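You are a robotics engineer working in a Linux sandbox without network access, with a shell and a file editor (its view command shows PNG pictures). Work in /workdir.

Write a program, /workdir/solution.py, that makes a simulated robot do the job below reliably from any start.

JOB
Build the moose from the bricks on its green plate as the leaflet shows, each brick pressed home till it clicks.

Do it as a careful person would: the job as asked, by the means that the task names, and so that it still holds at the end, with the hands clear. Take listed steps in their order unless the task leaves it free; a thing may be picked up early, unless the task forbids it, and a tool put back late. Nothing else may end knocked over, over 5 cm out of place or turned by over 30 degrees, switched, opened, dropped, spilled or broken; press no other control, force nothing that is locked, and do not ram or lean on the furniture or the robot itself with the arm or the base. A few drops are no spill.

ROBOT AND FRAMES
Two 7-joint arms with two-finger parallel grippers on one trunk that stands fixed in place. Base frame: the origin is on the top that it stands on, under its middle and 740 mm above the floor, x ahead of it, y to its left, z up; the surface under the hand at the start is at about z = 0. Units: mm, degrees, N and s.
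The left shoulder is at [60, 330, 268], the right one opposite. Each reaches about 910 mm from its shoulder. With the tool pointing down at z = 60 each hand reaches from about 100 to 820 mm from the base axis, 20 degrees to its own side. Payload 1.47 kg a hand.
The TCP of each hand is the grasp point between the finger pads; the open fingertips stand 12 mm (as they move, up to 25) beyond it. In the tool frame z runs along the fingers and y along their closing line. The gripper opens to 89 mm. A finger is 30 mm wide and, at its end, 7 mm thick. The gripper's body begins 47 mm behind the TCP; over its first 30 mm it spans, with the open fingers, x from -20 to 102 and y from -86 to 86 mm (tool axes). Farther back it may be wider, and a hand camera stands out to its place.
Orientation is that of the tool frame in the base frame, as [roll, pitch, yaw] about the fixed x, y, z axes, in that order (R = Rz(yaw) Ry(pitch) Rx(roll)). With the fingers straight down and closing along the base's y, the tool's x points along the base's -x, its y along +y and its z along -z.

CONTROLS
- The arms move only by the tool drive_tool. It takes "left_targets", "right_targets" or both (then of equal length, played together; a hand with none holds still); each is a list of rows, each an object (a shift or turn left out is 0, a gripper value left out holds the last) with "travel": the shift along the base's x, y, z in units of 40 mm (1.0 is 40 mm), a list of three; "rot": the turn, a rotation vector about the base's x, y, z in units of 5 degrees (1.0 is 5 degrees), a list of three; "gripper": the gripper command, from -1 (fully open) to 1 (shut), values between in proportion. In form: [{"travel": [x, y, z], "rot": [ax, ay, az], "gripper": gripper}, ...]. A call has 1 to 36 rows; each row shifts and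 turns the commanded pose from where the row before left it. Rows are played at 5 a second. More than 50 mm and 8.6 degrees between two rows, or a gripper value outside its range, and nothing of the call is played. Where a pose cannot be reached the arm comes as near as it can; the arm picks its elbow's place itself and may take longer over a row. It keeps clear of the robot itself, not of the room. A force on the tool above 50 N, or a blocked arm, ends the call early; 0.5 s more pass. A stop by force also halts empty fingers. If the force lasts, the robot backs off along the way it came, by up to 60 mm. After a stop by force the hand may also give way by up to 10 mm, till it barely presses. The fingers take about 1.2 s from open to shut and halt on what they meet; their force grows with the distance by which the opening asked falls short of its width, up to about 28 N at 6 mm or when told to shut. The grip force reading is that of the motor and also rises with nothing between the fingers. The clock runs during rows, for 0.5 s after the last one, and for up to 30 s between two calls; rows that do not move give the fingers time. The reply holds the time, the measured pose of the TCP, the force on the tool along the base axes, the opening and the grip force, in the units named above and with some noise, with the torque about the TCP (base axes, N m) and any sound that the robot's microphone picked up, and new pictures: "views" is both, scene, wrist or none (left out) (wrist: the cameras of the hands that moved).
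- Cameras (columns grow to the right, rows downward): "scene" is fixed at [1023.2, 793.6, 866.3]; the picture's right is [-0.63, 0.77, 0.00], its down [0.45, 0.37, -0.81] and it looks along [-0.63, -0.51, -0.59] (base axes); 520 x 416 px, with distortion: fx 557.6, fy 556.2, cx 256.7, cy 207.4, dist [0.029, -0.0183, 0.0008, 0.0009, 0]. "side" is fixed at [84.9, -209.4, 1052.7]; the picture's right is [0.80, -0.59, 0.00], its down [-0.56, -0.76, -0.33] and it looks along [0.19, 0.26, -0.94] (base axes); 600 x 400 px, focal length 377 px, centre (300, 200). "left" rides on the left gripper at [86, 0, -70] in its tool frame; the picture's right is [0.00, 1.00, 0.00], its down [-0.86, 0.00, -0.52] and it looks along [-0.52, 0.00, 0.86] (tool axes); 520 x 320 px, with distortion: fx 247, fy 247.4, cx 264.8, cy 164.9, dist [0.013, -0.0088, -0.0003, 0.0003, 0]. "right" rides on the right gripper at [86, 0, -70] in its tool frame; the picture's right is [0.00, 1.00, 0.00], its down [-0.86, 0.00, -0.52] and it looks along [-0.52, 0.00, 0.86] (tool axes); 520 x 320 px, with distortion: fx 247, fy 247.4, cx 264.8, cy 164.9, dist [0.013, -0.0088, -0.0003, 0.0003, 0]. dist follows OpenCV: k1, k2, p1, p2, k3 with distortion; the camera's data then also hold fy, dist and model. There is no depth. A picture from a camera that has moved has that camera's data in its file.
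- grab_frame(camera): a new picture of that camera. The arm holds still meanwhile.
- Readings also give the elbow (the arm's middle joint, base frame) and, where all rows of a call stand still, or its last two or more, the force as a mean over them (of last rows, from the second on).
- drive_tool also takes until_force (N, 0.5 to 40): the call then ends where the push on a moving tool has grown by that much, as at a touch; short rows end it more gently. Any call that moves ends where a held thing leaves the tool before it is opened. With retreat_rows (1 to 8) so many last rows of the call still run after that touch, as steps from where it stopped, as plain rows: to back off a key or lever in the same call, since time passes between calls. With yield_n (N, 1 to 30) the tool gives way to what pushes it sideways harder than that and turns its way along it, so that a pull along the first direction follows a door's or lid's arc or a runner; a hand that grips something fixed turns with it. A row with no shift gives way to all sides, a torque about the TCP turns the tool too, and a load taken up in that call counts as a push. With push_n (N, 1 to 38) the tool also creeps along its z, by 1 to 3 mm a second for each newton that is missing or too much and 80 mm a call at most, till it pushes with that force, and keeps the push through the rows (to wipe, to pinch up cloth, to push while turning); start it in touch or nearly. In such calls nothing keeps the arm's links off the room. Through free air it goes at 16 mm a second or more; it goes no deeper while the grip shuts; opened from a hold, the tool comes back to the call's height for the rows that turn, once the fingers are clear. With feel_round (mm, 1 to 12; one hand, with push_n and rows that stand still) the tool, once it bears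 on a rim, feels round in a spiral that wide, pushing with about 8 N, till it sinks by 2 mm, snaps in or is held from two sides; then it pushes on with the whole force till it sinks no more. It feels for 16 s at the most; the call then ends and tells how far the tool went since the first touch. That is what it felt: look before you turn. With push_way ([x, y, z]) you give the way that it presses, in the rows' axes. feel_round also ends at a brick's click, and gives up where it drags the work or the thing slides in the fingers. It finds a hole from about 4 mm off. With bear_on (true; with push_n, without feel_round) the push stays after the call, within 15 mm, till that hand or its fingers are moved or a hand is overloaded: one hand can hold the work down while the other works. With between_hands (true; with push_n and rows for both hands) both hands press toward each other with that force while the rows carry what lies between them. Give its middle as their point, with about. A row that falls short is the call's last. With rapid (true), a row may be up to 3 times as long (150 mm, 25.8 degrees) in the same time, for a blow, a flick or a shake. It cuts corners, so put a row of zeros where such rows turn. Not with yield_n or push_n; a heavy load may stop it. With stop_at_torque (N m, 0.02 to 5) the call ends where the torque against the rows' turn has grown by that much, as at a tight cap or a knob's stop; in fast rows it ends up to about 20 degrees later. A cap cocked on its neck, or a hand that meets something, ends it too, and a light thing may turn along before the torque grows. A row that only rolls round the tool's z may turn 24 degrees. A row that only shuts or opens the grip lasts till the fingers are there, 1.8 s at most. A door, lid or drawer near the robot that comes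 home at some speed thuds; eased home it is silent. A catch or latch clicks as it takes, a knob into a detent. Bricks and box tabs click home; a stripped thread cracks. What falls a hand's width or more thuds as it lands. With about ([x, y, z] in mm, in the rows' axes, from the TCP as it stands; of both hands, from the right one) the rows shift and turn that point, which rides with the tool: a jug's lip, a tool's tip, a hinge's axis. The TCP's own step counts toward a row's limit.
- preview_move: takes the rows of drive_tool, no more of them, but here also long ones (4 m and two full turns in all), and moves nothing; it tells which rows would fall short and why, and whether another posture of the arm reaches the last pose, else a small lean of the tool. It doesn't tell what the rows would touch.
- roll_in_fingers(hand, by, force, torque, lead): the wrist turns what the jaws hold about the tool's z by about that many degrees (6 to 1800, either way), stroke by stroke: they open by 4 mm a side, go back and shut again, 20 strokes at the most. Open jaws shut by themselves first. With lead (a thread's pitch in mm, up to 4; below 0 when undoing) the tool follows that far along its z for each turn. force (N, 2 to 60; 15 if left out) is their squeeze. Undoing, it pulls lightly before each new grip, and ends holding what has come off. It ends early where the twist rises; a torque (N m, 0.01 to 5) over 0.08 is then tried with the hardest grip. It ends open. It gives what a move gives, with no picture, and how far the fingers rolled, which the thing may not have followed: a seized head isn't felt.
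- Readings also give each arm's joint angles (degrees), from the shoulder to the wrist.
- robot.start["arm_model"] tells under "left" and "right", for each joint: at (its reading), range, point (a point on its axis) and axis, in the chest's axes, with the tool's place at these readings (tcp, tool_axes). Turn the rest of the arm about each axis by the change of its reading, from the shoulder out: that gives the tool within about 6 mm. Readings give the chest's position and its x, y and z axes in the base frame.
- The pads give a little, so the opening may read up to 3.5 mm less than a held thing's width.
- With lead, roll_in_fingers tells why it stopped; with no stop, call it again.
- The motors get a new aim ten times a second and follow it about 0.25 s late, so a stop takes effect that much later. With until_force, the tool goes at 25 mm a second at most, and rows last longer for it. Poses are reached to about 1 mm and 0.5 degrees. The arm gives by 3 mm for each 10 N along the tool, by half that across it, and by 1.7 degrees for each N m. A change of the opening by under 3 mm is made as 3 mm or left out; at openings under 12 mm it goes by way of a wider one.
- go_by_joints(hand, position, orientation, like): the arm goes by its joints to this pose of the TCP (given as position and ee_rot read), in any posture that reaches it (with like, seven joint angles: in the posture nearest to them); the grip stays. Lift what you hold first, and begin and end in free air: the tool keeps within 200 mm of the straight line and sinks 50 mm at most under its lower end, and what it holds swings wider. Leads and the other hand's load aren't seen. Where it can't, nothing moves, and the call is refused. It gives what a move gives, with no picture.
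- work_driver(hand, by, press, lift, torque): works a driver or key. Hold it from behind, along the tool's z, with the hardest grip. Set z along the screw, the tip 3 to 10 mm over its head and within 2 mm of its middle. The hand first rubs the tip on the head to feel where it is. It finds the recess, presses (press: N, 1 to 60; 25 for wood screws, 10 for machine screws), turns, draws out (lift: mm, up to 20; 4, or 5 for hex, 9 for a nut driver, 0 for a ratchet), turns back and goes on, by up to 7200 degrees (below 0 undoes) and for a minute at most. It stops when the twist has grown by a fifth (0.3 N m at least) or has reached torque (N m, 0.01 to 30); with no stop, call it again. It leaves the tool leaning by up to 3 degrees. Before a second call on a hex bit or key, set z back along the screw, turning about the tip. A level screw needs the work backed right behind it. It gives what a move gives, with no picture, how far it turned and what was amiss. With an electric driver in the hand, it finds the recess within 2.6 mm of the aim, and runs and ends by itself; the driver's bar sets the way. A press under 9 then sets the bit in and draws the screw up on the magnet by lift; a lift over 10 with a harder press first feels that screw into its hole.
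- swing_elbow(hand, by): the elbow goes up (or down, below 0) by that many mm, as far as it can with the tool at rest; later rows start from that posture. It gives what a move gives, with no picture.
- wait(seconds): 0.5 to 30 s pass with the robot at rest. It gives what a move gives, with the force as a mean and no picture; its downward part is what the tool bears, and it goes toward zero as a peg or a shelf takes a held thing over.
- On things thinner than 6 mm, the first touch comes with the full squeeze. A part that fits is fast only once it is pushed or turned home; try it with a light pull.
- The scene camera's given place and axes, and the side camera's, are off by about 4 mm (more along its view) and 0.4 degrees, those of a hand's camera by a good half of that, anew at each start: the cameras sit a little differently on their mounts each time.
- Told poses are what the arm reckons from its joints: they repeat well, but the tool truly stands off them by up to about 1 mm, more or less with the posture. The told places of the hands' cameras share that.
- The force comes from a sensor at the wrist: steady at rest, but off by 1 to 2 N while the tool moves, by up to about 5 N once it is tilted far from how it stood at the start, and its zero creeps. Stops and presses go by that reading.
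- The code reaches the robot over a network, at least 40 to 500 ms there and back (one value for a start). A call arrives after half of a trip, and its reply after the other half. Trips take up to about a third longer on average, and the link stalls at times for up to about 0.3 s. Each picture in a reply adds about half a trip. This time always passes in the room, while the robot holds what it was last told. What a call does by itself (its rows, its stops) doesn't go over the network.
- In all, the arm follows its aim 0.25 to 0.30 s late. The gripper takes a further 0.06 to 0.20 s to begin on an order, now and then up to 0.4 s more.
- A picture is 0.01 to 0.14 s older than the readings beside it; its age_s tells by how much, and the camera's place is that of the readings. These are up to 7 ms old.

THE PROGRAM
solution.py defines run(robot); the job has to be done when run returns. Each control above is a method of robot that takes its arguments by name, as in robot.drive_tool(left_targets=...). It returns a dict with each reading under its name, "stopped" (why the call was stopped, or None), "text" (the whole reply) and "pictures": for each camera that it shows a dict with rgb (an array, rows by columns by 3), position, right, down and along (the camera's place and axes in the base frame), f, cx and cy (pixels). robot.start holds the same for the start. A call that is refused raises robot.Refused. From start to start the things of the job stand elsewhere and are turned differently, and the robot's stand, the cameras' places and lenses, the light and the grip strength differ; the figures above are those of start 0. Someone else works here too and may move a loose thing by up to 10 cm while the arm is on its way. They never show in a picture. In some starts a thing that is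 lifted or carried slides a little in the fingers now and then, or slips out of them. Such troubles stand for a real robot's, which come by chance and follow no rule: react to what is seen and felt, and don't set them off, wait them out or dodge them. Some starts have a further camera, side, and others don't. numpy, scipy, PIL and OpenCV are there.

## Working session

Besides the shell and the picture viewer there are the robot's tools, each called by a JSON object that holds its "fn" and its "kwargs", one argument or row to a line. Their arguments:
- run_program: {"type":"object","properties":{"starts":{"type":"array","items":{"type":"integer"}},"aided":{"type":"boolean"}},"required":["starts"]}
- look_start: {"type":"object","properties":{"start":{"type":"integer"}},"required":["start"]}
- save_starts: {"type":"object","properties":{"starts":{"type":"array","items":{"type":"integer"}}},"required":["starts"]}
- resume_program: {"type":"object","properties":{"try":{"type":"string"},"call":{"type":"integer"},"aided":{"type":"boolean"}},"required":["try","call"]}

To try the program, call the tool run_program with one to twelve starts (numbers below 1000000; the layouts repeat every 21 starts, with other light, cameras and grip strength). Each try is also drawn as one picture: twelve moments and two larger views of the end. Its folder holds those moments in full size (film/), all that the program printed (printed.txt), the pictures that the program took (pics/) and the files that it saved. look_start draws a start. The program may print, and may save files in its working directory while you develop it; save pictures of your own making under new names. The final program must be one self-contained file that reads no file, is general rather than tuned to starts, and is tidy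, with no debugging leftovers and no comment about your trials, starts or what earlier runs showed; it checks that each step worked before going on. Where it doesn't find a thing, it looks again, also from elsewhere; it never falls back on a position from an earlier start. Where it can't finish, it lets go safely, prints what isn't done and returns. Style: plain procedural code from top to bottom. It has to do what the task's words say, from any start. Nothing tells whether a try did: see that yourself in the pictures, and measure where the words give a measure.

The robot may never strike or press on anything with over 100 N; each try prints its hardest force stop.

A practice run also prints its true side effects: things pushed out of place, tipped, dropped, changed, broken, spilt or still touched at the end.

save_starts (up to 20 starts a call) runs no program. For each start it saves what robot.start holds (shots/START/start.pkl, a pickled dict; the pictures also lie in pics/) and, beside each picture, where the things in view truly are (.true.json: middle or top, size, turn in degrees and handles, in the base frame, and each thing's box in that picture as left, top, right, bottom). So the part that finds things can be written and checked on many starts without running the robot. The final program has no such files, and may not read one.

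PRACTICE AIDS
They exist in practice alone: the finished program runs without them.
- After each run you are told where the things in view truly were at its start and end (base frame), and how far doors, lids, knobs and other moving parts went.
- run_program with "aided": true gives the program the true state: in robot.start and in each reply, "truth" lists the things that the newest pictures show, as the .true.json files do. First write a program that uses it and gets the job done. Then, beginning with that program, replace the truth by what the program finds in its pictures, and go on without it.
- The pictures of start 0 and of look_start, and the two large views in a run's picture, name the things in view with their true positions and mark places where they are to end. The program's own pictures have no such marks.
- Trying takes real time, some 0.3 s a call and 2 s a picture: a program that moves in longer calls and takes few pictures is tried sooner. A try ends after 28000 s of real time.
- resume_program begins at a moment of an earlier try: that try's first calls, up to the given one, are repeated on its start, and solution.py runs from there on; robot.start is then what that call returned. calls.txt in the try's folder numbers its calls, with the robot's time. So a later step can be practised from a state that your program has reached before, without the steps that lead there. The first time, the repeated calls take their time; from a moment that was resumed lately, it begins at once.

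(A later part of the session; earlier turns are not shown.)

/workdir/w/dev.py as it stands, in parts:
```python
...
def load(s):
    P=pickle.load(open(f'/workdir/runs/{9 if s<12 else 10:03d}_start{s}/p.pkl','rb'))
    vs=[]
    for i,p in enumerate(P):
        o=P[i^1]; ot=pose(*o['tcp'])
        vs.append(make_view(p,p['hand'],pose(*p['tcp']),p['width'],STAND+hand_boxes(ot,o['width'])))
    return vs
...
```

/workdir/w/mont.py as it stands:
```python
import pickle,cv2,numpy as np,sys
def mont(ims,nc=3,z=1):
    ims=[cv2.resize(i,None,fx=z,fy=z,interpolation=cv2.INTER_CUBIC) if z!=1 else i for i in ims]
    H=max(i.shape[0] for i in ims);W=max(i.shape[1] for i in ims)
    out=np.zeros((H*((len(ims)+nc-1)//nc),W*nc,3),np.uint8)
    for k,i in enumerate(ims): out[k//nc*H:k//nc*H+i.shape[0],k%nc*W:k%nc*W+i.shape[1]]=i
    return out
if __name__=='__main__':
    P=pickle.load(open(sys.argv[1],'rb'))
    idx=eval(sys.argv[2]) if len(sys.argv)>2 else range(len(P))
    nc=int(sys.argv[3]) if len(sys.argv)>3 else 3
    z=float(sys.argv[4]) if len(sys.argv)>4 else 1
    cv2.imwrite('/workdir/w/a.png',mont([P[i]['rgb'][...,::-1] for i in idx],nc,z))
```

```bash
cd /workdir; cat w/base.py; echo ------; cat w/t4.py; echo ------; cat w/dev.py; echo -----; cat solution.py | tail -60
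```

```text
import numpy as np, pickle, time
from scipy.spatial.transform import Rotation as Rot
HANDS=('left','right'); SIDE={'left':1,'right':-1}
DOWN=np.diag([-1.,1,-1])
def turn(v): return Rot.from_rotvec(v,degrees=True).as_matrix()
def rotvec(R): return Rot.from_matrix(R).as_rotvec(degrees=True)
def rz(a): return turn([0,0,a])
def wrap(a): return (a+180)%360-180
def down(yaw=0,pitch=0): return rz(yaw)@turn([0,-pitch,0])@DOWN
class S: last=None; aim={}; robot=None
def Rof(r,h): return Rot.from_euler('xyz',r[h+'_ee_rot'],degrees=True).as_matrix()
def meas(h): return np.array(S.last[h+'_position']),Rof(S.last,h)
def init(robot):
    S.robot=robot; S.last=robot.start
    for h in HANDS: S.aim[h]=meas(h)
def azim(h,p): return np.degrees(np.arctan2(p[1]-330*SIDE[h],p[0]-60))
def split(R):
    z=R[:,2]; ax=np.cross([0,0,-1],z); n=np.linalg.norm(ax)
    lean=ax/n*np.degrees(np.arctan2(n,-z[2])) if n>1e-9 else np.zeros(3)
    x=turn(-lean)@R[:,0]
    return lean,np.degrees(np.arctan2(-x[1],-x[0]))
def leg(h,a,b,step=48):
    (p0,R0),(p1,R1)=a,b; p1=np.array(p1,float)
    (l0,y0),(l1,y1)=split(R0),split(R1)
    a0,a1=azim(h,p0),azim(h,p1)
    dy=wrap(y1+180-a1)-wrap(y0+180-a0)+wrap(a1-a0)
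    if abs(wrap(dy))<25 : dy=wrap(dy)
    n=max(1,int(np.ceil(np.linalg.norm(p1-p0)/step)),int(np.ceil((abs(dy)+np.linalg.norm(l1-l0))/8.4)))
    Rs=[turn(l0+(l1-l0)*k/n)@down(y0+dy*k/n) for k in range(n+1)]
    return [{'travel':list((p1-p0)/n/40),'rot':list(rotvec(Rs[k+1]@Rs[k].T)/5)} for k in range(n)]
def g_of(w): return 1-2*w/88.7
def extra(r): return [l[:200] for l in r['text'].split('\n') if not any(l.startswith(k) for k in ('left_','right_','chest','clock','truth','left joints','right joints'))]
def show(r,h,tag=''):
    print(tag,r['clock'],r[h+'_position'],r[h+'_ee_rot'],'F',r[h+'_contact_force'],'T',r[h+'_torque'],'w',r[h+'_grip_width'],r[h+'_gripper_force'],'|',[e[:120] for e in extra(r)])
def go(tg,views=None,grip=None,step=48,check=False,**kw):
    rs={h:leg(h,S.aim[h],t,step) for h,t in tg.items()}
    n=max(map(len,rs.values()))
    for h in rs:
        rs[h]+=[{} for _ in range(n-len(rs[h]))]
        if grip is not None: rs[h][0]['gripper']=g_of(grip)
    if check:
        o=S.robot.preview_move(**{h+'_targets':v[:36] for h,v in rs.items()})
        if 'short' in o['text']: print('PREVIEW',{h:np.round(t[0]) for h,t in tg.items()},o['text'][-200:]); return None
    for i in range(0,n,36):
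        k=dict(kw)
        if views and i+36>=n: k['views']=views
        S.last=S.robot.drive_tool(**{h+'_targets':v[i:i+36] for h,v in rs.items()},**k)
    for h,(p,R) in tg.items():
        S.aim[h]=(np.array(p,float),R)
        m=meas(h)
        if S.last['stopped'] or np.linalg.norm(m[0]-p)>2:
            print('  off',h,np.round(m[0]-p,1),S.last['stopped']); S.aim[h]=m
    return S.last
def joints(h,p,R):
    a=azim(h,p); psi=wrap(split(R)[1]+180-a)
    like=[-SIDE[h]*a,-15,0,125,0,70,SIDE[h]*psi]
    S.last=S.robot.go_by_joints(hand=h,position=list(map(float,p)),orientation=list(Rot.from_matrix(R).as_euler('xyz',degrees=True)),like=like)
    S.aim[h]=(np.array(p,float),R)
    print('joints',h,np.round(like),S.last[h+'_joint angles'],np.round(meas(h)[0]-p,1),S.last['clock'],extra(S.last))
def pic(h):
    r=S.last; p=r['pictures'][h]; p['hand']=h; p['tcp']=meas(h); p['q']={k:r[k+'_joint angles'] for k in HANDS}; p['width']=r[h+'_grip_width']; return p
def drive(h,rs,tag='',**kw):
    S.last=S.robot.drive_tool(**{h+'_targets':rs},**kw); show(S.last,h,tag); return S.last
def dz(d,n=1): return [{'travel':[0,0,d/40/n]} for _ in range(n)]
def home():
    go({h:([*S.aim[h][0][:2],330],S.aim[h][1]) for h in HANDS})
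    for h in HANDS: joints(h,[350,SIDE[h]*480,300],down(SIDE[h]*90))
------
from dev import *
import time
names=[n for n in SHAPES if n!='plate']
for s in map(int,sys.argv[1:]):
    t0=time.time(); MOUNT.update(left=np.eye(4),right=np.eye(4))
    vs=load(s); T=truth(s)
    f=find_plate(vs); f=calibrate([v for hd in SIDE for v in best_views([v for v in vs if v['hand']==hd],f[:3,3],6,60)],f)
    e=f[2,3]-9 if f[2,2]>np.cos(np.radians(2)) else apply(f,corners(SHAPES['plate']))[:,2].min()
    for k in SIDE: MOUNT[k]=MOUNT[k]@pose(e*np.array([0,-.514,.857]))
    f[2,3]-=e; mat=find_mat(vs)
    th=find_things(vs,mat,[dict(shape='plate',pose=f)],names,work_region(mat),40)
    M=match_up(th,LEAFLET); line=[]; L=[]
    for p,x in zip(LEAFLET,M):
        if x is None: line.append(f'MISSING {p[:2]}'); continue
        fr=x['options'][p[1]]['pose']; ce=apply(fr,Z*(SHAPES[p[1]]['height']+STUD_HIGH)/2); L.append((likeness(x,*p[:2]),p[:2],x['mean']*100,colour_gap(x['tint'],p[0])))
        t=min(T,key=lambda t:np.linalg.norm(t['centre']-ce)); d=np.linalg.norm(t['centre']-ce); tilt=angle_between(fr[:3,2],Z)
        if x['shape']!=p[1]: line.append(f"second {p[1]}/{x['shape']}")
        if p[0]=='beige' and p[1]!='flat':
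            if d<20 or tilt>8 or x['score']<8: line.append(f"{p[1]}{np.round(ce).astype(int).tolist()} t{tilt:.0f} s{x['score']:.0f} {np.round(fr[:2,2],1)}")
        elif (t['colour'],t['shape'])!=p[:2] or d>3.5 or abs(tilt-t['tilt'])>4: line.append(f"BAD {p[:2]}/{t['colour']} {t['shape']} {np.round(ce-t['centre'],1)} tilt {tilt:.0f}/{t['tilt']}")
    rej=[x for x in th if not any(x is m for m in M)]
    print(s,'%.0fs'%(time.time()-t0),'low',[('%.1f %s %s s%.0f c%.1f'%(l,*p,sc,c)) for l,p,sc,c in sorted(L)[:2]],'rej',['%s %.2f l%.1f %s'%(x['shape'],x['mean'],max(likeness(x,*p[:2]) for p in LEAFLET),np.round(x['pose'][:2,3])) for x in rej[:2]],'; '.join(line),flush=True)
    pickle.dump(dict(MOUNT=dict(MOUNT),mat=mat,plate=f,things=th,match=M),open(f'det{s}.pkl','wb'))
------
import pickle,sys,json,glob,cv2,numpy as np
sys.path.insert(0,'/workdir/w')
from mont import mont
import vis as V
from vis import *
def fixed_boxes():
    b=[box(pose(),(10,s*330-50,0),(110,s*330+50,330)) for s in (1,-1)]
    b+=[box(pose(),(-50,-50,0),(50,50,42)),box(pose(),(-115,-28,40),(70,28,97)),rod(np.array([0,0,90.]),np.array([-150,0,620.]),20)]
    return b
def load(s):
    P=pickle.load(open(f'/workdir/runs/{9 if s<12 else 10:03d}_start{s}/p.pkl','rb'))
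    vs=[]
    for i,p in enumerate(P):
        o=P[i^1]; ot=pose(*o['tcp'])
        vs.append(make_view(p,p['hand'],pose(*p['tcp']),p['width'],STAND+hand_boxes(ot,o['width'])))
    return vs
NAME={'two-by-two brick':'2x2','two-by-three brick':'2x3','two-by-four brick':'2x4','two-by-six brick':'2x6','two-by-six building plate':'flat','two-by-two sloped brick':'slope','two-by-three sloped brick':'long slope','base plate':'plate'}
def truth(s):
    th={}
    for f in glob.glob(f'/workdir/shots/{s}/pics/*.true.json'):
        for t in json.load(open(f))['things']: th[(t['name'],tuple(t['centre']))]=t
    out=[]
    for k,t in sorted(th.items()):
        c,n=t['name'].split(' ',1)
        if n not in NAME: continue
        sh=NAME[n]; h=(SHAPES[sh]['height']+STUD_HIGH)/2
        z=t['foot_top_z'][0] if t['tilt']==0 else t['centre'][2]-h
        out.append(dict(shape=sh,colour=c,tilt=t['tilt'],centre=np.array(t['centre']),pose=pose([*t['centre'][:2],z],turn(Z*t['yaw']))))
    return out
def crop(view,edges,frame,half=40,z=4,boxes=(),centre=None,gamma=.7):
    c=project(view,frame[:3,3]+Z*10 if centre is None else centre)[0]
    M=np.array([[z,0,-z*(c[0]-half)],[0,z,-z*(c[1]-half)]],float)
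    im=cv2.warpAffine(((view['rgb'][...,::-1]/255)**gamma*255).astype(np.uint8),M,(int(2*half*z),)*2,flags=cv2.INTER_CUBIC)
    if edges is not None:
        for u in outline(view,edges,frame,boxes)[1]@M[:,:2].T+M[:,2]: cv2.circle(im,(int(round(u[0]*16)),int(round(u[1]*16))),14,(255,0,255),-1,cv2.LINE_AA,4)
    return im
-----
    for h in HANDS: S.aim[h]=meas(h)
def azim(h,p): return np.degrees(np.arctan2(p[1]-330*SIDE[h],p[0]-60))
def split(R):
    z=R[:,2]; ax=np.cross([0,0,-1],z); n=np.linalg.norm(ax)
    lean=ax/n*np.degrees(np.arctan2(n,-z[2])) if n>1e-9 else np.zeros(3)
    x=turn(-lean)@R[:,0]
    return lean,np.degrees(np.arctan2(-x[1],-x[0]))
def leg(h,a,b,step=48):
    (p0,R0),(p1,R1)=a,b; p1=np.array(p1,float)
    (l0,y0),(l1,y1)=split(R0),split(R1)
    a0,a1=azim(h,p0),azim(h,p1)
    dy=wrap(y1+180-a1)-wrap(y0+180-a0)+wrap(a1-a0)
    if abs(wrap(dy))<25 : dy=wrap(dy)
    n=max(1,int(np.ceil(np.linalg.norm(p1-p0)/step)),int(np.ceil((abs(dy)+np.linalg.norm(l1-l0))/8.4)))
    Rs=[turn(l0+(l1-l0)*k/n)@down(y0+dy*k/n) for k in range(n+1)]
    return [{'travel':list((p1-p0)/n/40),'rot':list(rotvec(Rs[k+1]@Rs[k].T)/5)} for k in range(n)]
def g_of(w): return 1-2*w/88.7
def extra(r): return [l[:200] for l in r['text'].split('\n') if not any(l.startswith(k) for k in ('left_','right_','chest','clock','truth','left joints','right joints'))]
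def show(r,h,tag=''):
    print(tag,r['clock'],r[h+'_position'],r[h+'_ee_rot'],'F',r[h+'_contact_force'],'T',r[h+'_torque'],'w',r[h+'_grip_width'],r[h+'_gripper_force'],'|',[e[:120] for e in extra(r)])
def go(tg,views=None,grip=None,step=48,check=False,**kw):
    rs={h:leg(h,S.aim[h],t,step) for h,t in tg.items()}
    n=max(map(len,rs.values()))
    for h in rs:
        rs[h]+=[{} for _ in range(n-len(rs[h]))]
        if grip is not None: rs[h][0]['gripper']=g_of(grip)
    if check:
        o=S.robot.preview_move(**{h+'_targets':v[:36] for h,v in rs.items()})
        if 'short' in o['text']: print('PREVIEW',{h:np.round(t[0]) for h,t in tg.items()},o['text'][-200:]); return None
    for i in range(0,n,36):
        k=dict(kw)
        if views and i+36>=n: k['views']=views
        S.last=S.robot.drive_tool(**{h+'_targets':v[i:i+36] for h,v in rs.items()},**k)
    for h,(p,R) in tg.items():
        S.aim[h]=(np.array(p,float),R)
        m=meas(h)
        if S.last['stopped'] or np.linalg.norm(m[0]-p)>2:
            print('  off',h,np.round(m[0]-p,1),S.last['stopped']); S.aim[h]=m
    return S.last
def joints(h,p,R):
    a=azim(h,p); psi=wrap(split(R)[1]+180-a)
    like=[-SIDE[h]*a,-15,0,125,0,70,SIDE[h]*psi]
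    S.last=S.robot.go_by_joints(hand=h,position=list(map(float,p)),orientation=list(Rot.from_matrix(R).as_euler('xyz',degrees=True)),like=like)
    S.aim[h]=(np.array(p,float),R)
    print('joints',h,np.round(like),S.last[h+'_joint angles'],np.round(meas(h)[0]-p,1),S.last['clock'],extra(S.last))
def pic(h):
    r=S.last; p=r['pictures'][h]; p['hand']=h; p['tcp']=meas(h); p['q']={k:r[k+'_joint angles'] for k in HANDS}; p['width']=r[h+'_grip_width']; return p
def drive(h,rs,tag='',**kw):
    S.last=S.robot.drive_tool(**{h+'_targets':rs},**kw); show(S.last,h,tag); return S.last
def dz(d,n=1): return [{'travel':[0,0,d/40/n]} for _ in range(n)]
def home():
    go({h:([*S.aim[h][0][:2],330],S.aim[h][1]) for h in HANDS})
    for h in HANDS: joints(h,[350,SIDE[h]*480,300],down(SIDE[h]*90))
def run(robot):
    init(robot); home()
    pics=[]
    for x,y,yaw,pitch in [(330,520,90,0),(330,330,90,0),(310,160,90,0),(400,140,10,0),(410,150,180,0),(410,470,180,0),(270,530,180,0),(100,570,180,0),(330,520,-90,0),(330,320,-90,0),(300,120,-120,0),(270,140,180,0),(120,130,180,0),(120,150,135,0)]:
        if go({h:([x,SIDE[h]*y,200],down(SIDE[h]*yaw,pitch)) for h in HANDS},views='wrist'):
            pics+=[pic(h) for h in HANDS]
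    pickle.dump(pics,open('p.pkl','wb'))
```

```bash
cd /workdir; sed -n 236,262p w/vis.py | head -5; grep -n "def evidence" -A 32 w/vis.py; python3 - <<'E'
import pickle
s=pickle.load(open('shots/0/start.pkl','rb'))
print(s.keys())
import json
print(json.dumps(s['arm_model'],default=str)[:3000])
E
```

```text
    at = np.where(inside[..., None], pixels, 0).astype(int)
    return pixels, depth, inside & (depth < view['depth'][at[..., 1], at[..., 0]])


def sample(image, pixels):
286:def evidence(views, edges, frame, boxes=()):
287-    """By how much the views' edges agree with a pose beyond chance: as a sum for each view, and as a mean."""
288-    total, weight = 0, 1e-6
289-    for view in views:
290-        _, pixels, normals, _, weights, chance = outline(view, edges, frame, boxes)
291-        if len(pixels):
292-            tensor = sample(view['tensor'], pixels)
293-            energy = tensor[:, 0] + tensor[:, 2]
294-            total += ((2 * edge_strength(tensor, normals) - energy) / (energy + 1) - chance) @ weights
295-            weight += weights.sum()
296-    return total / max(len(views), 1), total / weight
297-
298-
299-def edge_equations(view, edges, frame, reach, boxes=()):
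300-    """For each edge point: how a twist moves it across itself, how far off the picture's edge lies, and a weight."""
301-    points, pixels, normals, scale, weights, _ = outline(view, edges, frame, boxes)
302-    if len(points) < 10:
303-        return np.zeros((0, 6)), np.zeros(0), np.zeros(0)
304-    window = np.maximum(reach * scale, 1.0)
305-    steps = np.arange(-int(2 * window.max()) - 1, int(2 * window.max()) + 1.1)
306-    tensor = sample(view['tensor'], pixels[:, None] + steps[:, None] * normals[:, None])
307-    across, energy = edge_strength(tensor, normals[:, None]), tensor[..., 0] + tensor[..., 2]
308-    quality = np.maximum(2 * across - energy, 0) / (energy + 2.5)
309-    size = np.sqrt(across)
310-    before, here, after = size[:, :-2], size[:, 1:-1], size[:, 2:]
311-    offset = steps[1:-1] + np.clip(0.5 * (after - before) / np.maximum(2 * here - before - after, 1e-6), -0.5, 0.5)
312-    merit = ((here >= before) & (here > after)) * quality[:, 1:-1] * np.exp(-0.5 * (offset / window[:, None]) ** 2)
313-    best = np.arange(len(points)), merit.argmax(1)
314-    push = np.c_[normals, -((pixels - view['centre']) * normals).sum(1) / view['f']] @ camera(view)[:3, :3].T * scale[:, None]
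315-    return np.c_[push, np.cross(points, push)], offset[best], weights * merit[best] ** 2 / (merit.sum(1) + 1e-6)
316-
317-
318-def about(frame):
dict_keys(['stopped', 'text', 'clock', 'left_position', 'left_ee_rot', 'left_contact_force', 'left_torque', 'left_grip_width', 'left_gripper_force', 'left_joint angles', 'left_elbow', 'right_position', 'right_ee_rot', 'right_contact_force', 'right_torque', 'right_grip_width', 'right_gripper_force', 'right_joint angles', 'right_elbow', 'chest position', 'chest axes', 'pictures', 'arm_model'])
{"left": {"at": [59.18, -31.53, -22.42, 124.08, -11.66, 85.48, -139.24], "range": [[-175.0, 175.0], [-116.0, 118.0], [-175.0, 175.0], [-3.0, 181.0], [-175.0, 175.0], [-95.0, 178.0], [-175.0, 175.0]], "point": [[60.0, 330.0, 0.0], [60.0, 330.0, 0.0], [-18.5, 461.6, 249.8], [19.9, 436.3, 275.2], [293.3, 221.5, 324.4], [293.3, 221.5, 324.4], [351.1, 172.0, 227.6]], "axis": [[0.0, 0.0, -1.0], [0.8588, 0.5124, 0.0], [0.268, -0.4491, -0.8523], [0.6273, 0.7528, -0.1994], [-0.7558, 0.6503, 0.0771], [0.6523, 0.7579, 0.0021], [-0.0026, -0.0005, 1.0]], "slides": [false, false, false, false, false, false, false], "tcp": [351.5, 172.1, 77.8], "tool_axes": [[-1.0, -0.0008, -0.0026], [-0.0008, 1.0, 0.0005], [0.0026, 0.0005, -1.0]]}, "right": {"at": [22.35, -0.17, 4.89, 111.76, 0.02, 68.47, -152.73], "range": [[-175.0, 175.0], [-116.0, 118.0], [-175.0, 175.0], [-3.0, 181.0], [-175.0, 175.0], [-95.0, 178.0], [-175.0, 175.0]], "point": [[60.0, -330.0, 0.0], [60.0, -330.0, 0.0], [59.2, -330.3, 293.0], [105.9, -306.3, 293.2], [414.4, -147.5, 239.3], [414.4, -147.5, 239.3], [481.9, -112.7, 142.2]], "axis": [[0.0, 0.0, 1.0], [-0.3802, 0.9249, 0.0], [-0.0028, -0.0012, 1.0], [-0.4577, 0.8891, -0.0003], [0.8268, 0.4256, -0.3679], [-0.4576, 0.8891, 0.0001], [-0.0008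, -0.0003, -1.0]], "slides": [false, false, false, false, false, false, false], "tcp": [481.7, -112.8, -7.6], "tool_axes": [[-1.0, 0.0007, 0.0008], [0.0007, 1.0, -0.0003], [-0.0008, -0.0003, -1.0]]}}
```

View /workdir/start0/pics/000_scene.png

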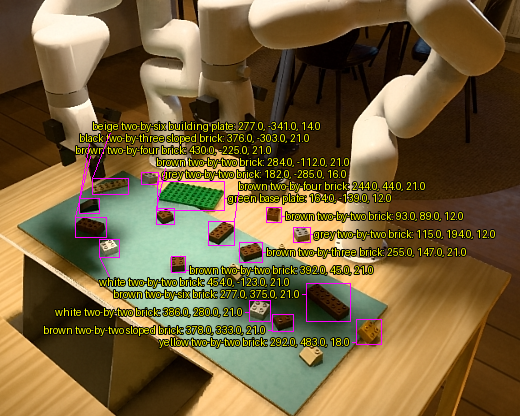

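View /workdir/w/leaf1.png

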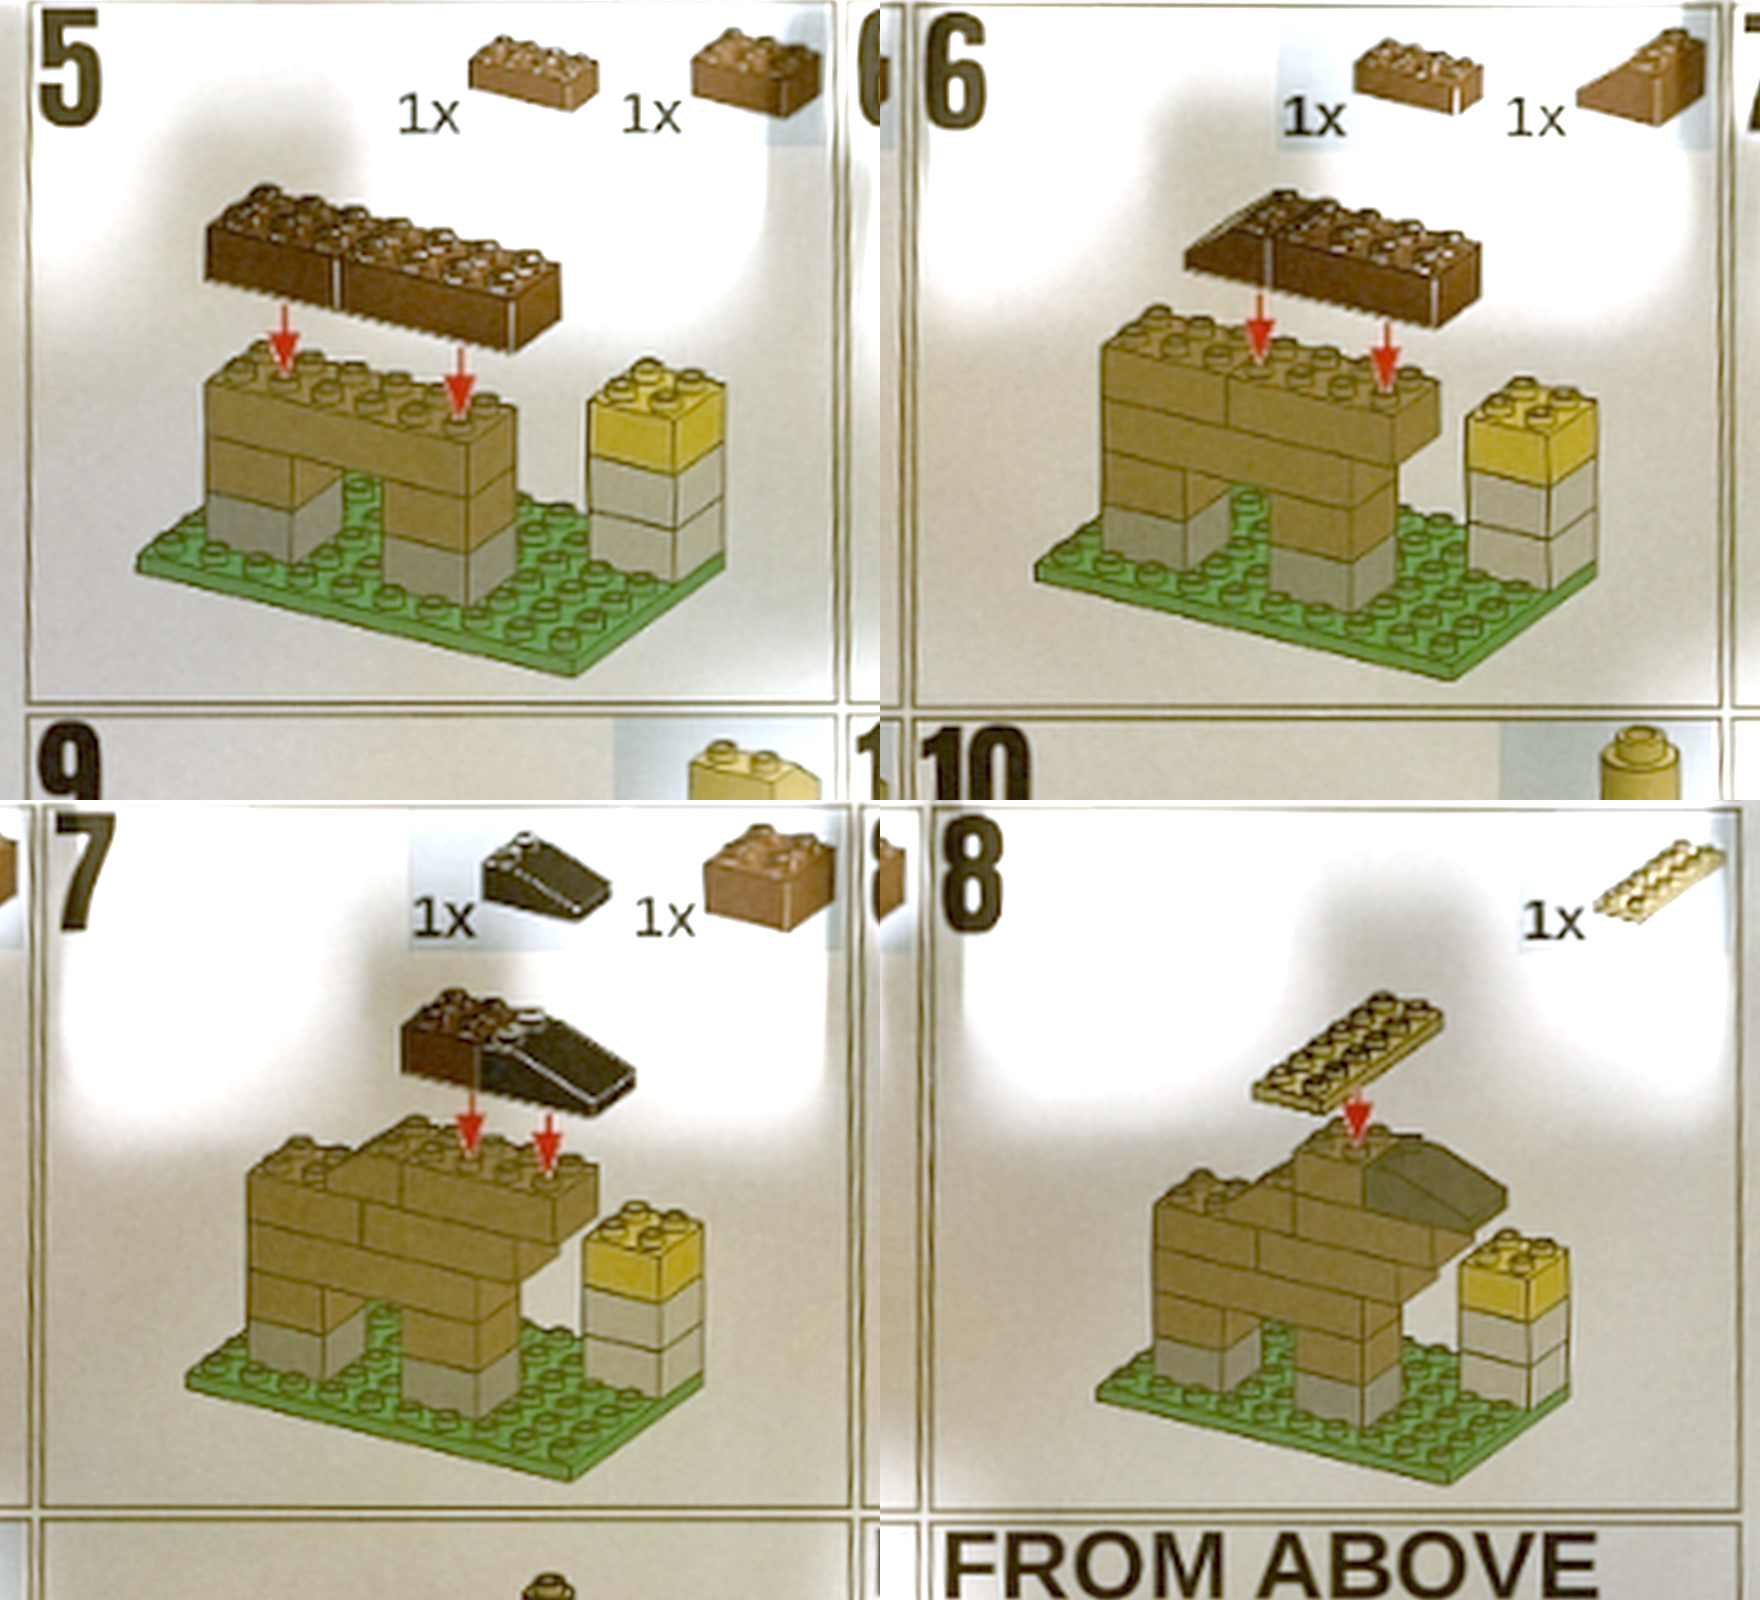

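View /workdir/w/leaf2.png

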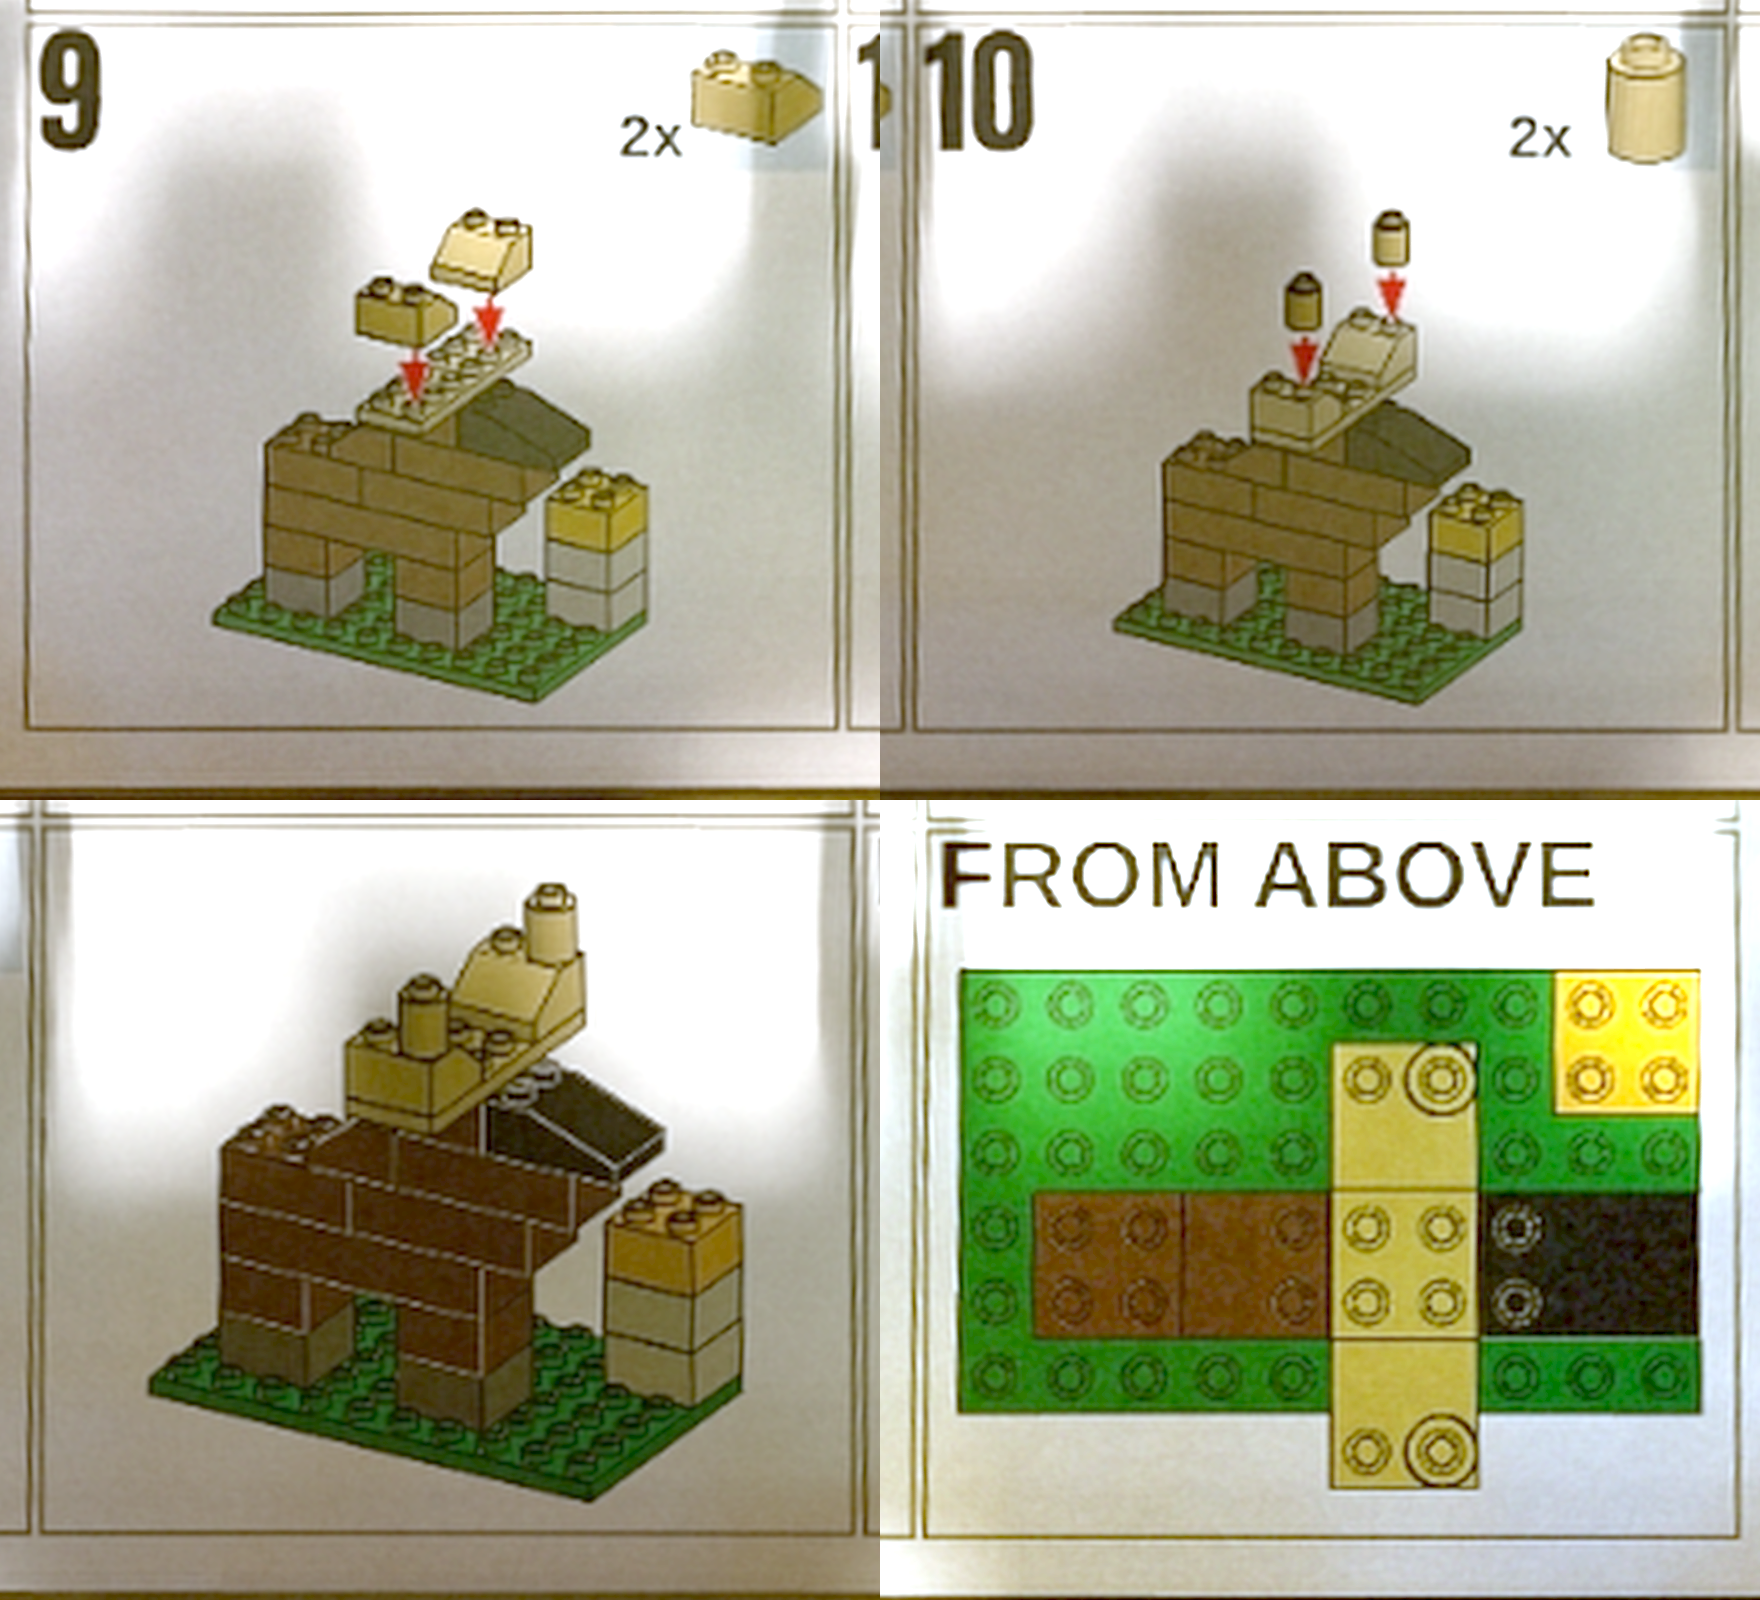

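```bash
cd /workdir; ls runs; ls runs/005_start2; cat runs/005_start2/printed.txt | cut -c1-330 | head -60
```

```text
003_start0
004_start0
005_start2
006_start2
007_start1
008_start1
009_start0
009_start1
009_start10
009_start11
009_start2
009_start3
009_start4
009_start5
009_start6
009_start7
009_start8
009_start9
010_start12
010_start13
010_start14
010_start15
010_start16
010_start17
010_start18
010_start19
010_start20
calls.txt
film
film.png
p.pkl
pics
printed.txt
solution.py
right to [ 350 -400  300] -> [349.6, -399.9, 300.2] [-180.0, 0.1, -180.0] None 1.5
left to [440 150  60] -> [440.8, 150.5, 60.6] [180.0, -0.1, 180.0] None 3.8
grip 4.9 [440.3, 150.8, 60.1] [180.0, 0.0, 180.0] F [-0.1, -0.2, 0.0] T [0.02, -0.02, 0.0] w 88.8 0.1 | None | []
touch 10.1 [440.0, 150.2, 21.1] [180.0, 0.0, 180.0] F [0.2, -0.2, 0.5] T [0.04, -0.01, -0.01] w 88.8 0.4 | stopped in row 20 (left hand): the force on the tool changed by as much as was asked; the commanded pose now lies on the row's line, as far along as the tool got | ["stopped in row 20 (left hand): the force on the tool chan
wait 11.5 [439.9, 150.2, 21.1] [180.0, 0.0, 180.0] F [0.0, -0.1, 0.6] T [0.01, 0.0, -0.01] w 88.8 0.2 | None | []
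left to [440 150  55] -> [439.6, 150.2, 54.7] [180.0, 0.1, 180.0] None 12.6
grip 14.3 [440.0, 150.2, 54.6] [180.0, 0.0, 180.0] F [0.0, -0.2, -0.1] T [0.03, 0.0, 0.0] w 70.0 0.0 | None | []
touch 18.4 [440.4, 150.1, 27.6] [180.0, 0.0, 180.0] F [0.1, -0.2, 0.5] T [0.03, -0.01, 0.0] w 70.0 0.1 | stopped in row 16 (left hand): the force on the tool changed by as much as was asked; the commanded pose now lies on the row's line, as far along as the tool got | ["stopped in row 16 (left hand): the force on the tool change
wait 19.8 [440.3, 150.1, 27.6] [180.0, 0.0, 180.0] F [0.1, -0.1, 0.4] T [0.02, 0.0, 0.01] w 70.0 0.0 | None | []
left to [440 150  55] -> [439.6, 150.5, 54.9] [180.0, 0.1, 180.0] None 20.9
grip 22.6 [439.9, 150.4, 54.7] [180.0, 0.0, 180.0] F [0.2, -0.3, -0.1] T [0.04, 0.02, 0.0] w 50.0 0.1 | None | []
touch 26.2 [440.2, 149.9, 31.8] [180.0, 0.0, 180.0] F [0.1, -0.4, 0.4] T [0.06, 0.0, 0.0] w 50.0 0.1 | stopped in row 14 (left hand): the force on the tool changed by as much as was asked; the commanded pose now lies on the row's line, as far along as the tool got | ["stopped in row 14 (left hand): the force on the tool changed 
wait 27.6 [440.2, 149.9, 31.8] [180.0, 0.0, 180.0] F [0.0, -0.3, 0.3] T [0.04, 0.01, 0.01] w 50.0 0.0 | None | []
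left to [440 150  55] -> [439.5, 150.3, 55.1] [180.0, 0.1, 180.0] None 28.7
grip 30.2 [439.7, 150.2, 54.8] [180.0, 0.0, 180.0] F [0.1, -0.4, -0.2] T [0.05, 0.01, 0.0] w 40.0 0.0 | None | []
touch 33.7 [439.5, 150.4, 33.0] [180.0, 0.0, 180.0] F [0.1, -0.3, 0.4] T [0.04, 0.0, 0.0] w 40.0 0.1 | stopped in row 13 (left hand): the force on the tool changed by as much as was asked; the commanded pose now lies on the row's line, as far along as the tool got | ["stopped in row 13 (left hand): the force on the tool changed 
wait 35.2 [439.5, 150.4, 33.0] [180.0, 0.0, 180.0] F [0.0, -0.1, 0.4] T [0.01, -0.01, 0.0] w 40.0 0.0 | None | []
left to [440 150  55] -> [440.3, 149.6, 54.9] [180.0, 0.0, 180.0] None 36.3
grip 38.0 [440.4, 149.5, 54.7] [180.0, 0.0, 180.0] F [0.1, -0.3, 0.1] T [0.03, 0.02, 0.0] w 32.0 0.0 | None | []
touch 41.5 [440.0, 149.8, 33.7] [180.0, 0.0, 180.0] F [0.2, -0.4, 0.4] T [0.05, 0.0, 0.0] w 32.0 0.0 | stopped in row 13 (left hand): the force on the tool changed by as much as was asked; the commanded pose now lies on the row's line, as far along as the tool got | ["stopped in row 13 (left hand): the force on the tool changed 
wait 42.8 [439.9, 149.8, 33.7] [180.0, 0.0, 180.0] F [0.1, -0.2, 0.3] T [0.03, 0.03, 0.0] w 32.0 0.1 | None | []
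left to [440 150  55] -> [440.0, 150.0, 55.1] [180.0, 0.1, 180.0] None 44.0
grip 45.5 [440.1, 149.9, 54.8] [180.0, 0.0, 180.0] F [0.2, -0.3, -0.1] T [0.03, 0.03, 0.0] w 24.0 0.1 | None | []
touch 48.9 [440.5, 150.0, 34.0] [180.0, 0.0, 180.0] F [0.3, -0.2, 0.3] T [0.03, 0.03, 0.01] w 24.0 0.1 | stopped in row 12 (left hand): the force on the tool changed by as much as was asked; the commanded pose now lies on the row's line, as far along as the tool got | ["stopped in row 12 (left hand): the force on the tool change
wait 50.2 [440.5, 150.0, 34.0] [180.0, 0.0, 180.0] F [0.2, -0.2, 0.1] T [0.02, 0.03, 0.01] w 24.0 0.0 | None | []
left to [440 150  55] -> [439.5, 150.4, 55.5] [180.0, 0.1, 180.0] None 51.3
grip 53.0 [439.7, 150.2, 55.3] [180.0, 0.0, 180.0] F [0.0, 0.0, 0.0] T [0.0, -0.01, 0.0] w 16.0 0.0 | None | []
touch 56.5 [440.2, 149.8, 34.3] [180.0, 0.0, 180.0] F [0.2, -0.4, 0.2] T [0.04, 0.04, 0.0] w 16.0 0.0 | stopped in row 13 (left hand): the force on the tool changed by as much as was asked; the commanded pose now lies on the row's line, as far along as the tool got | ["stopped in row 13 (left hand): the force on the tool changed
wait 57.9 [440.1, 149.9, 34.3] [180.0, 0.0, 180.0] F [0.2, -0.3, 0.2] T [0.03, 0.04, 0.01] w 16.0 0.0 | None | []
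left to [440 150  55] -> [439.9, 150.2, 54.3] [180.0, 0.0, 180.0] None 59.0
grip 60.7 [439.9, 150.1, 54.5] [180.0, 0.0, 180.0] F [0.2, -0.1, -0.1] T [0.01, 0.03, 0.0] w 0.0 22.7 | None | []
touch 64.1 [440.3, 149.9, 33.3] [180.0, 0.0, 180.0] F [0.4, -0.3, 0.5] T [0.03, 0.04, 0.0] w 0.0 22.8 | stopped in row 13 (left hand): the force on the tool changed by as much as was asked; the commanded pose now lies on the row's line, as far along as the tool got | ["stopped in row 13 (left hand): the force on the tool changed
wait 65.5 [440.2, 150.0, 33.3] [180.0, 0.0, 180.0] F [0.3, -0.2, 0.4] T [0.03, 0.05, 0.0] w 0.0 22.7 | None | []
left to [440 150  55] -> [439.8, 150.1, 55.2] [180.0, 0.1, 180.0] None 66.7
['stopped', 'text', 'clock', 'left_position', 'left_ee_rot', 'left_contact_force', 'left_torque', 'left_grip_width', 'left_gripper_force', 'left_joint angles', 'left_elbow', 'right_position', 'right_ee_rot', 'right_contact_force', 'right_torque', 'right_grip_width', 'right_gripper_force', 'right_joint angles', 'right_elbow', "le
left to [ 256 -126  120] -> [255.3, -125.9, 120.0] [179.9, 0.0, 170.1] None 69.4
left to [ 256 -126   70] -> [256.8, -125.9, 69.7] [180.0, -0.1, 170.1] None 70.7
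left to [ 256 -126   39] -> [255.1, -127.1, 39.1] [-179.9, 0.0, 170.1] None 71.9
shut 73.8 [254.9, -126.1, 38.8] [180.0, 0.0, 169.8] F [0.2, -0.3, 0.4] T [0.03, 0.04, 0.0] w 31.6 27.2 | None | []
shut 75.3 [254.9, -126.1, 38.8] [180.0, 0.0, 169.8] F [0.2, -0.2, 0.4] T [0.02, 0.04, 0.0] w 31.6 27.7 | None | []
left to [ 256 -126  100] -> [256.4, -125.2, 100.0] [180.0, -0.1, 169.8] None 76.7
 76.7 [256.4, -125.2, 100.0] [180.0, -0.1, 169.8] F [0.1, -0.1, -0.2] T [0.02, 0.03, 0.01] w 31.6 28.0 | None | []
left to [302  25 100] -> [302.3, 24.6, 100.6] [-179.9, 0.3, -177.0] None 78.6
left to [302  25  62] -> [301.6, 24.1, 62.0] [-179.9, -0.2, -177.1] None 80.0
touch 84.0 [301.8, 24.1, 49.3] [180.0, -0.2, -177.1] F [0.0, 0.1, 0.1] T [0.01, 0.02, 0.01] w 31.6 27.8 | stopped in row 15 (left hand): the force on the tool changed by as much as was asked; the commanded pose now lies on the row's line, as far along as the tool got | ["stopped in row 15 (left hand): the force on the tool chang
push 5 87.1 [302.2, 23.7, 48.3] [-179.8, -0.1, -177.1] F [0.3, -0.3, 4.0] T [0.03, 0.02, -0.03] w 31.6 28.4 | None | []
push 10 90.0 [302.1, 23.7, 45.2] [-179.9, -0.1, -177.1] F [-1.4, 2.1, 10.5] T [0.2, 0.13, 0.08] w 31.6 27.3 | None | ['heard: click']
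push 15 92.9 [303.1, 22.5, 44.4] [-179.8, 0.0, -177.1] F [-0.2, -0.2, 8.4] T [0.23, 0.0, -0.02] w 31.6 28.1 | None | []
push 20 95.8 [303.4, 21.8, 44.2] [-179.9, 0.0, -177.1] F [-3.1, 3.6, 19.9] T [0.26, 0.2, -0.04] w 31.6 27.8 | None | []
push 25 98.7 [303.7, 21.5, 44.2] [-179.9, 0.1, -177.1] F [-3.5, 3.8, 25.2] T [0.52, 0.0, 0.11] w 31.6 27.7 | None | []
push 30 101.6 [303.8, 21.4, 44.2] [-179.9, 0.1, -177.0] F [-4.5, 6.2, 30.5] T [0.16, 0.46, -0.07] w 31.6 27.6 | None | []
push 38 104.5 [305.4, 19.8, 44.1] [-179.9, 0.1, -177.0] F [-5.6, 7.4, 38.4] T [0.46, 0.39, -0.01] w 31.6 27.9 | None | []
clock: 104.5
left_position: [305.4, 19.8, 44.1]
left_ee_rot: [-179.9, 0.1, -177.0]
left_contact_force: [-5.6, 7.4, 38.4]
left_mean force: [-5.77, 7.28, 37.58]
left_torque: [0.46, 0.39, -0.01]
left_grip_width: 31.6
left_gripper_force: 27.9
```

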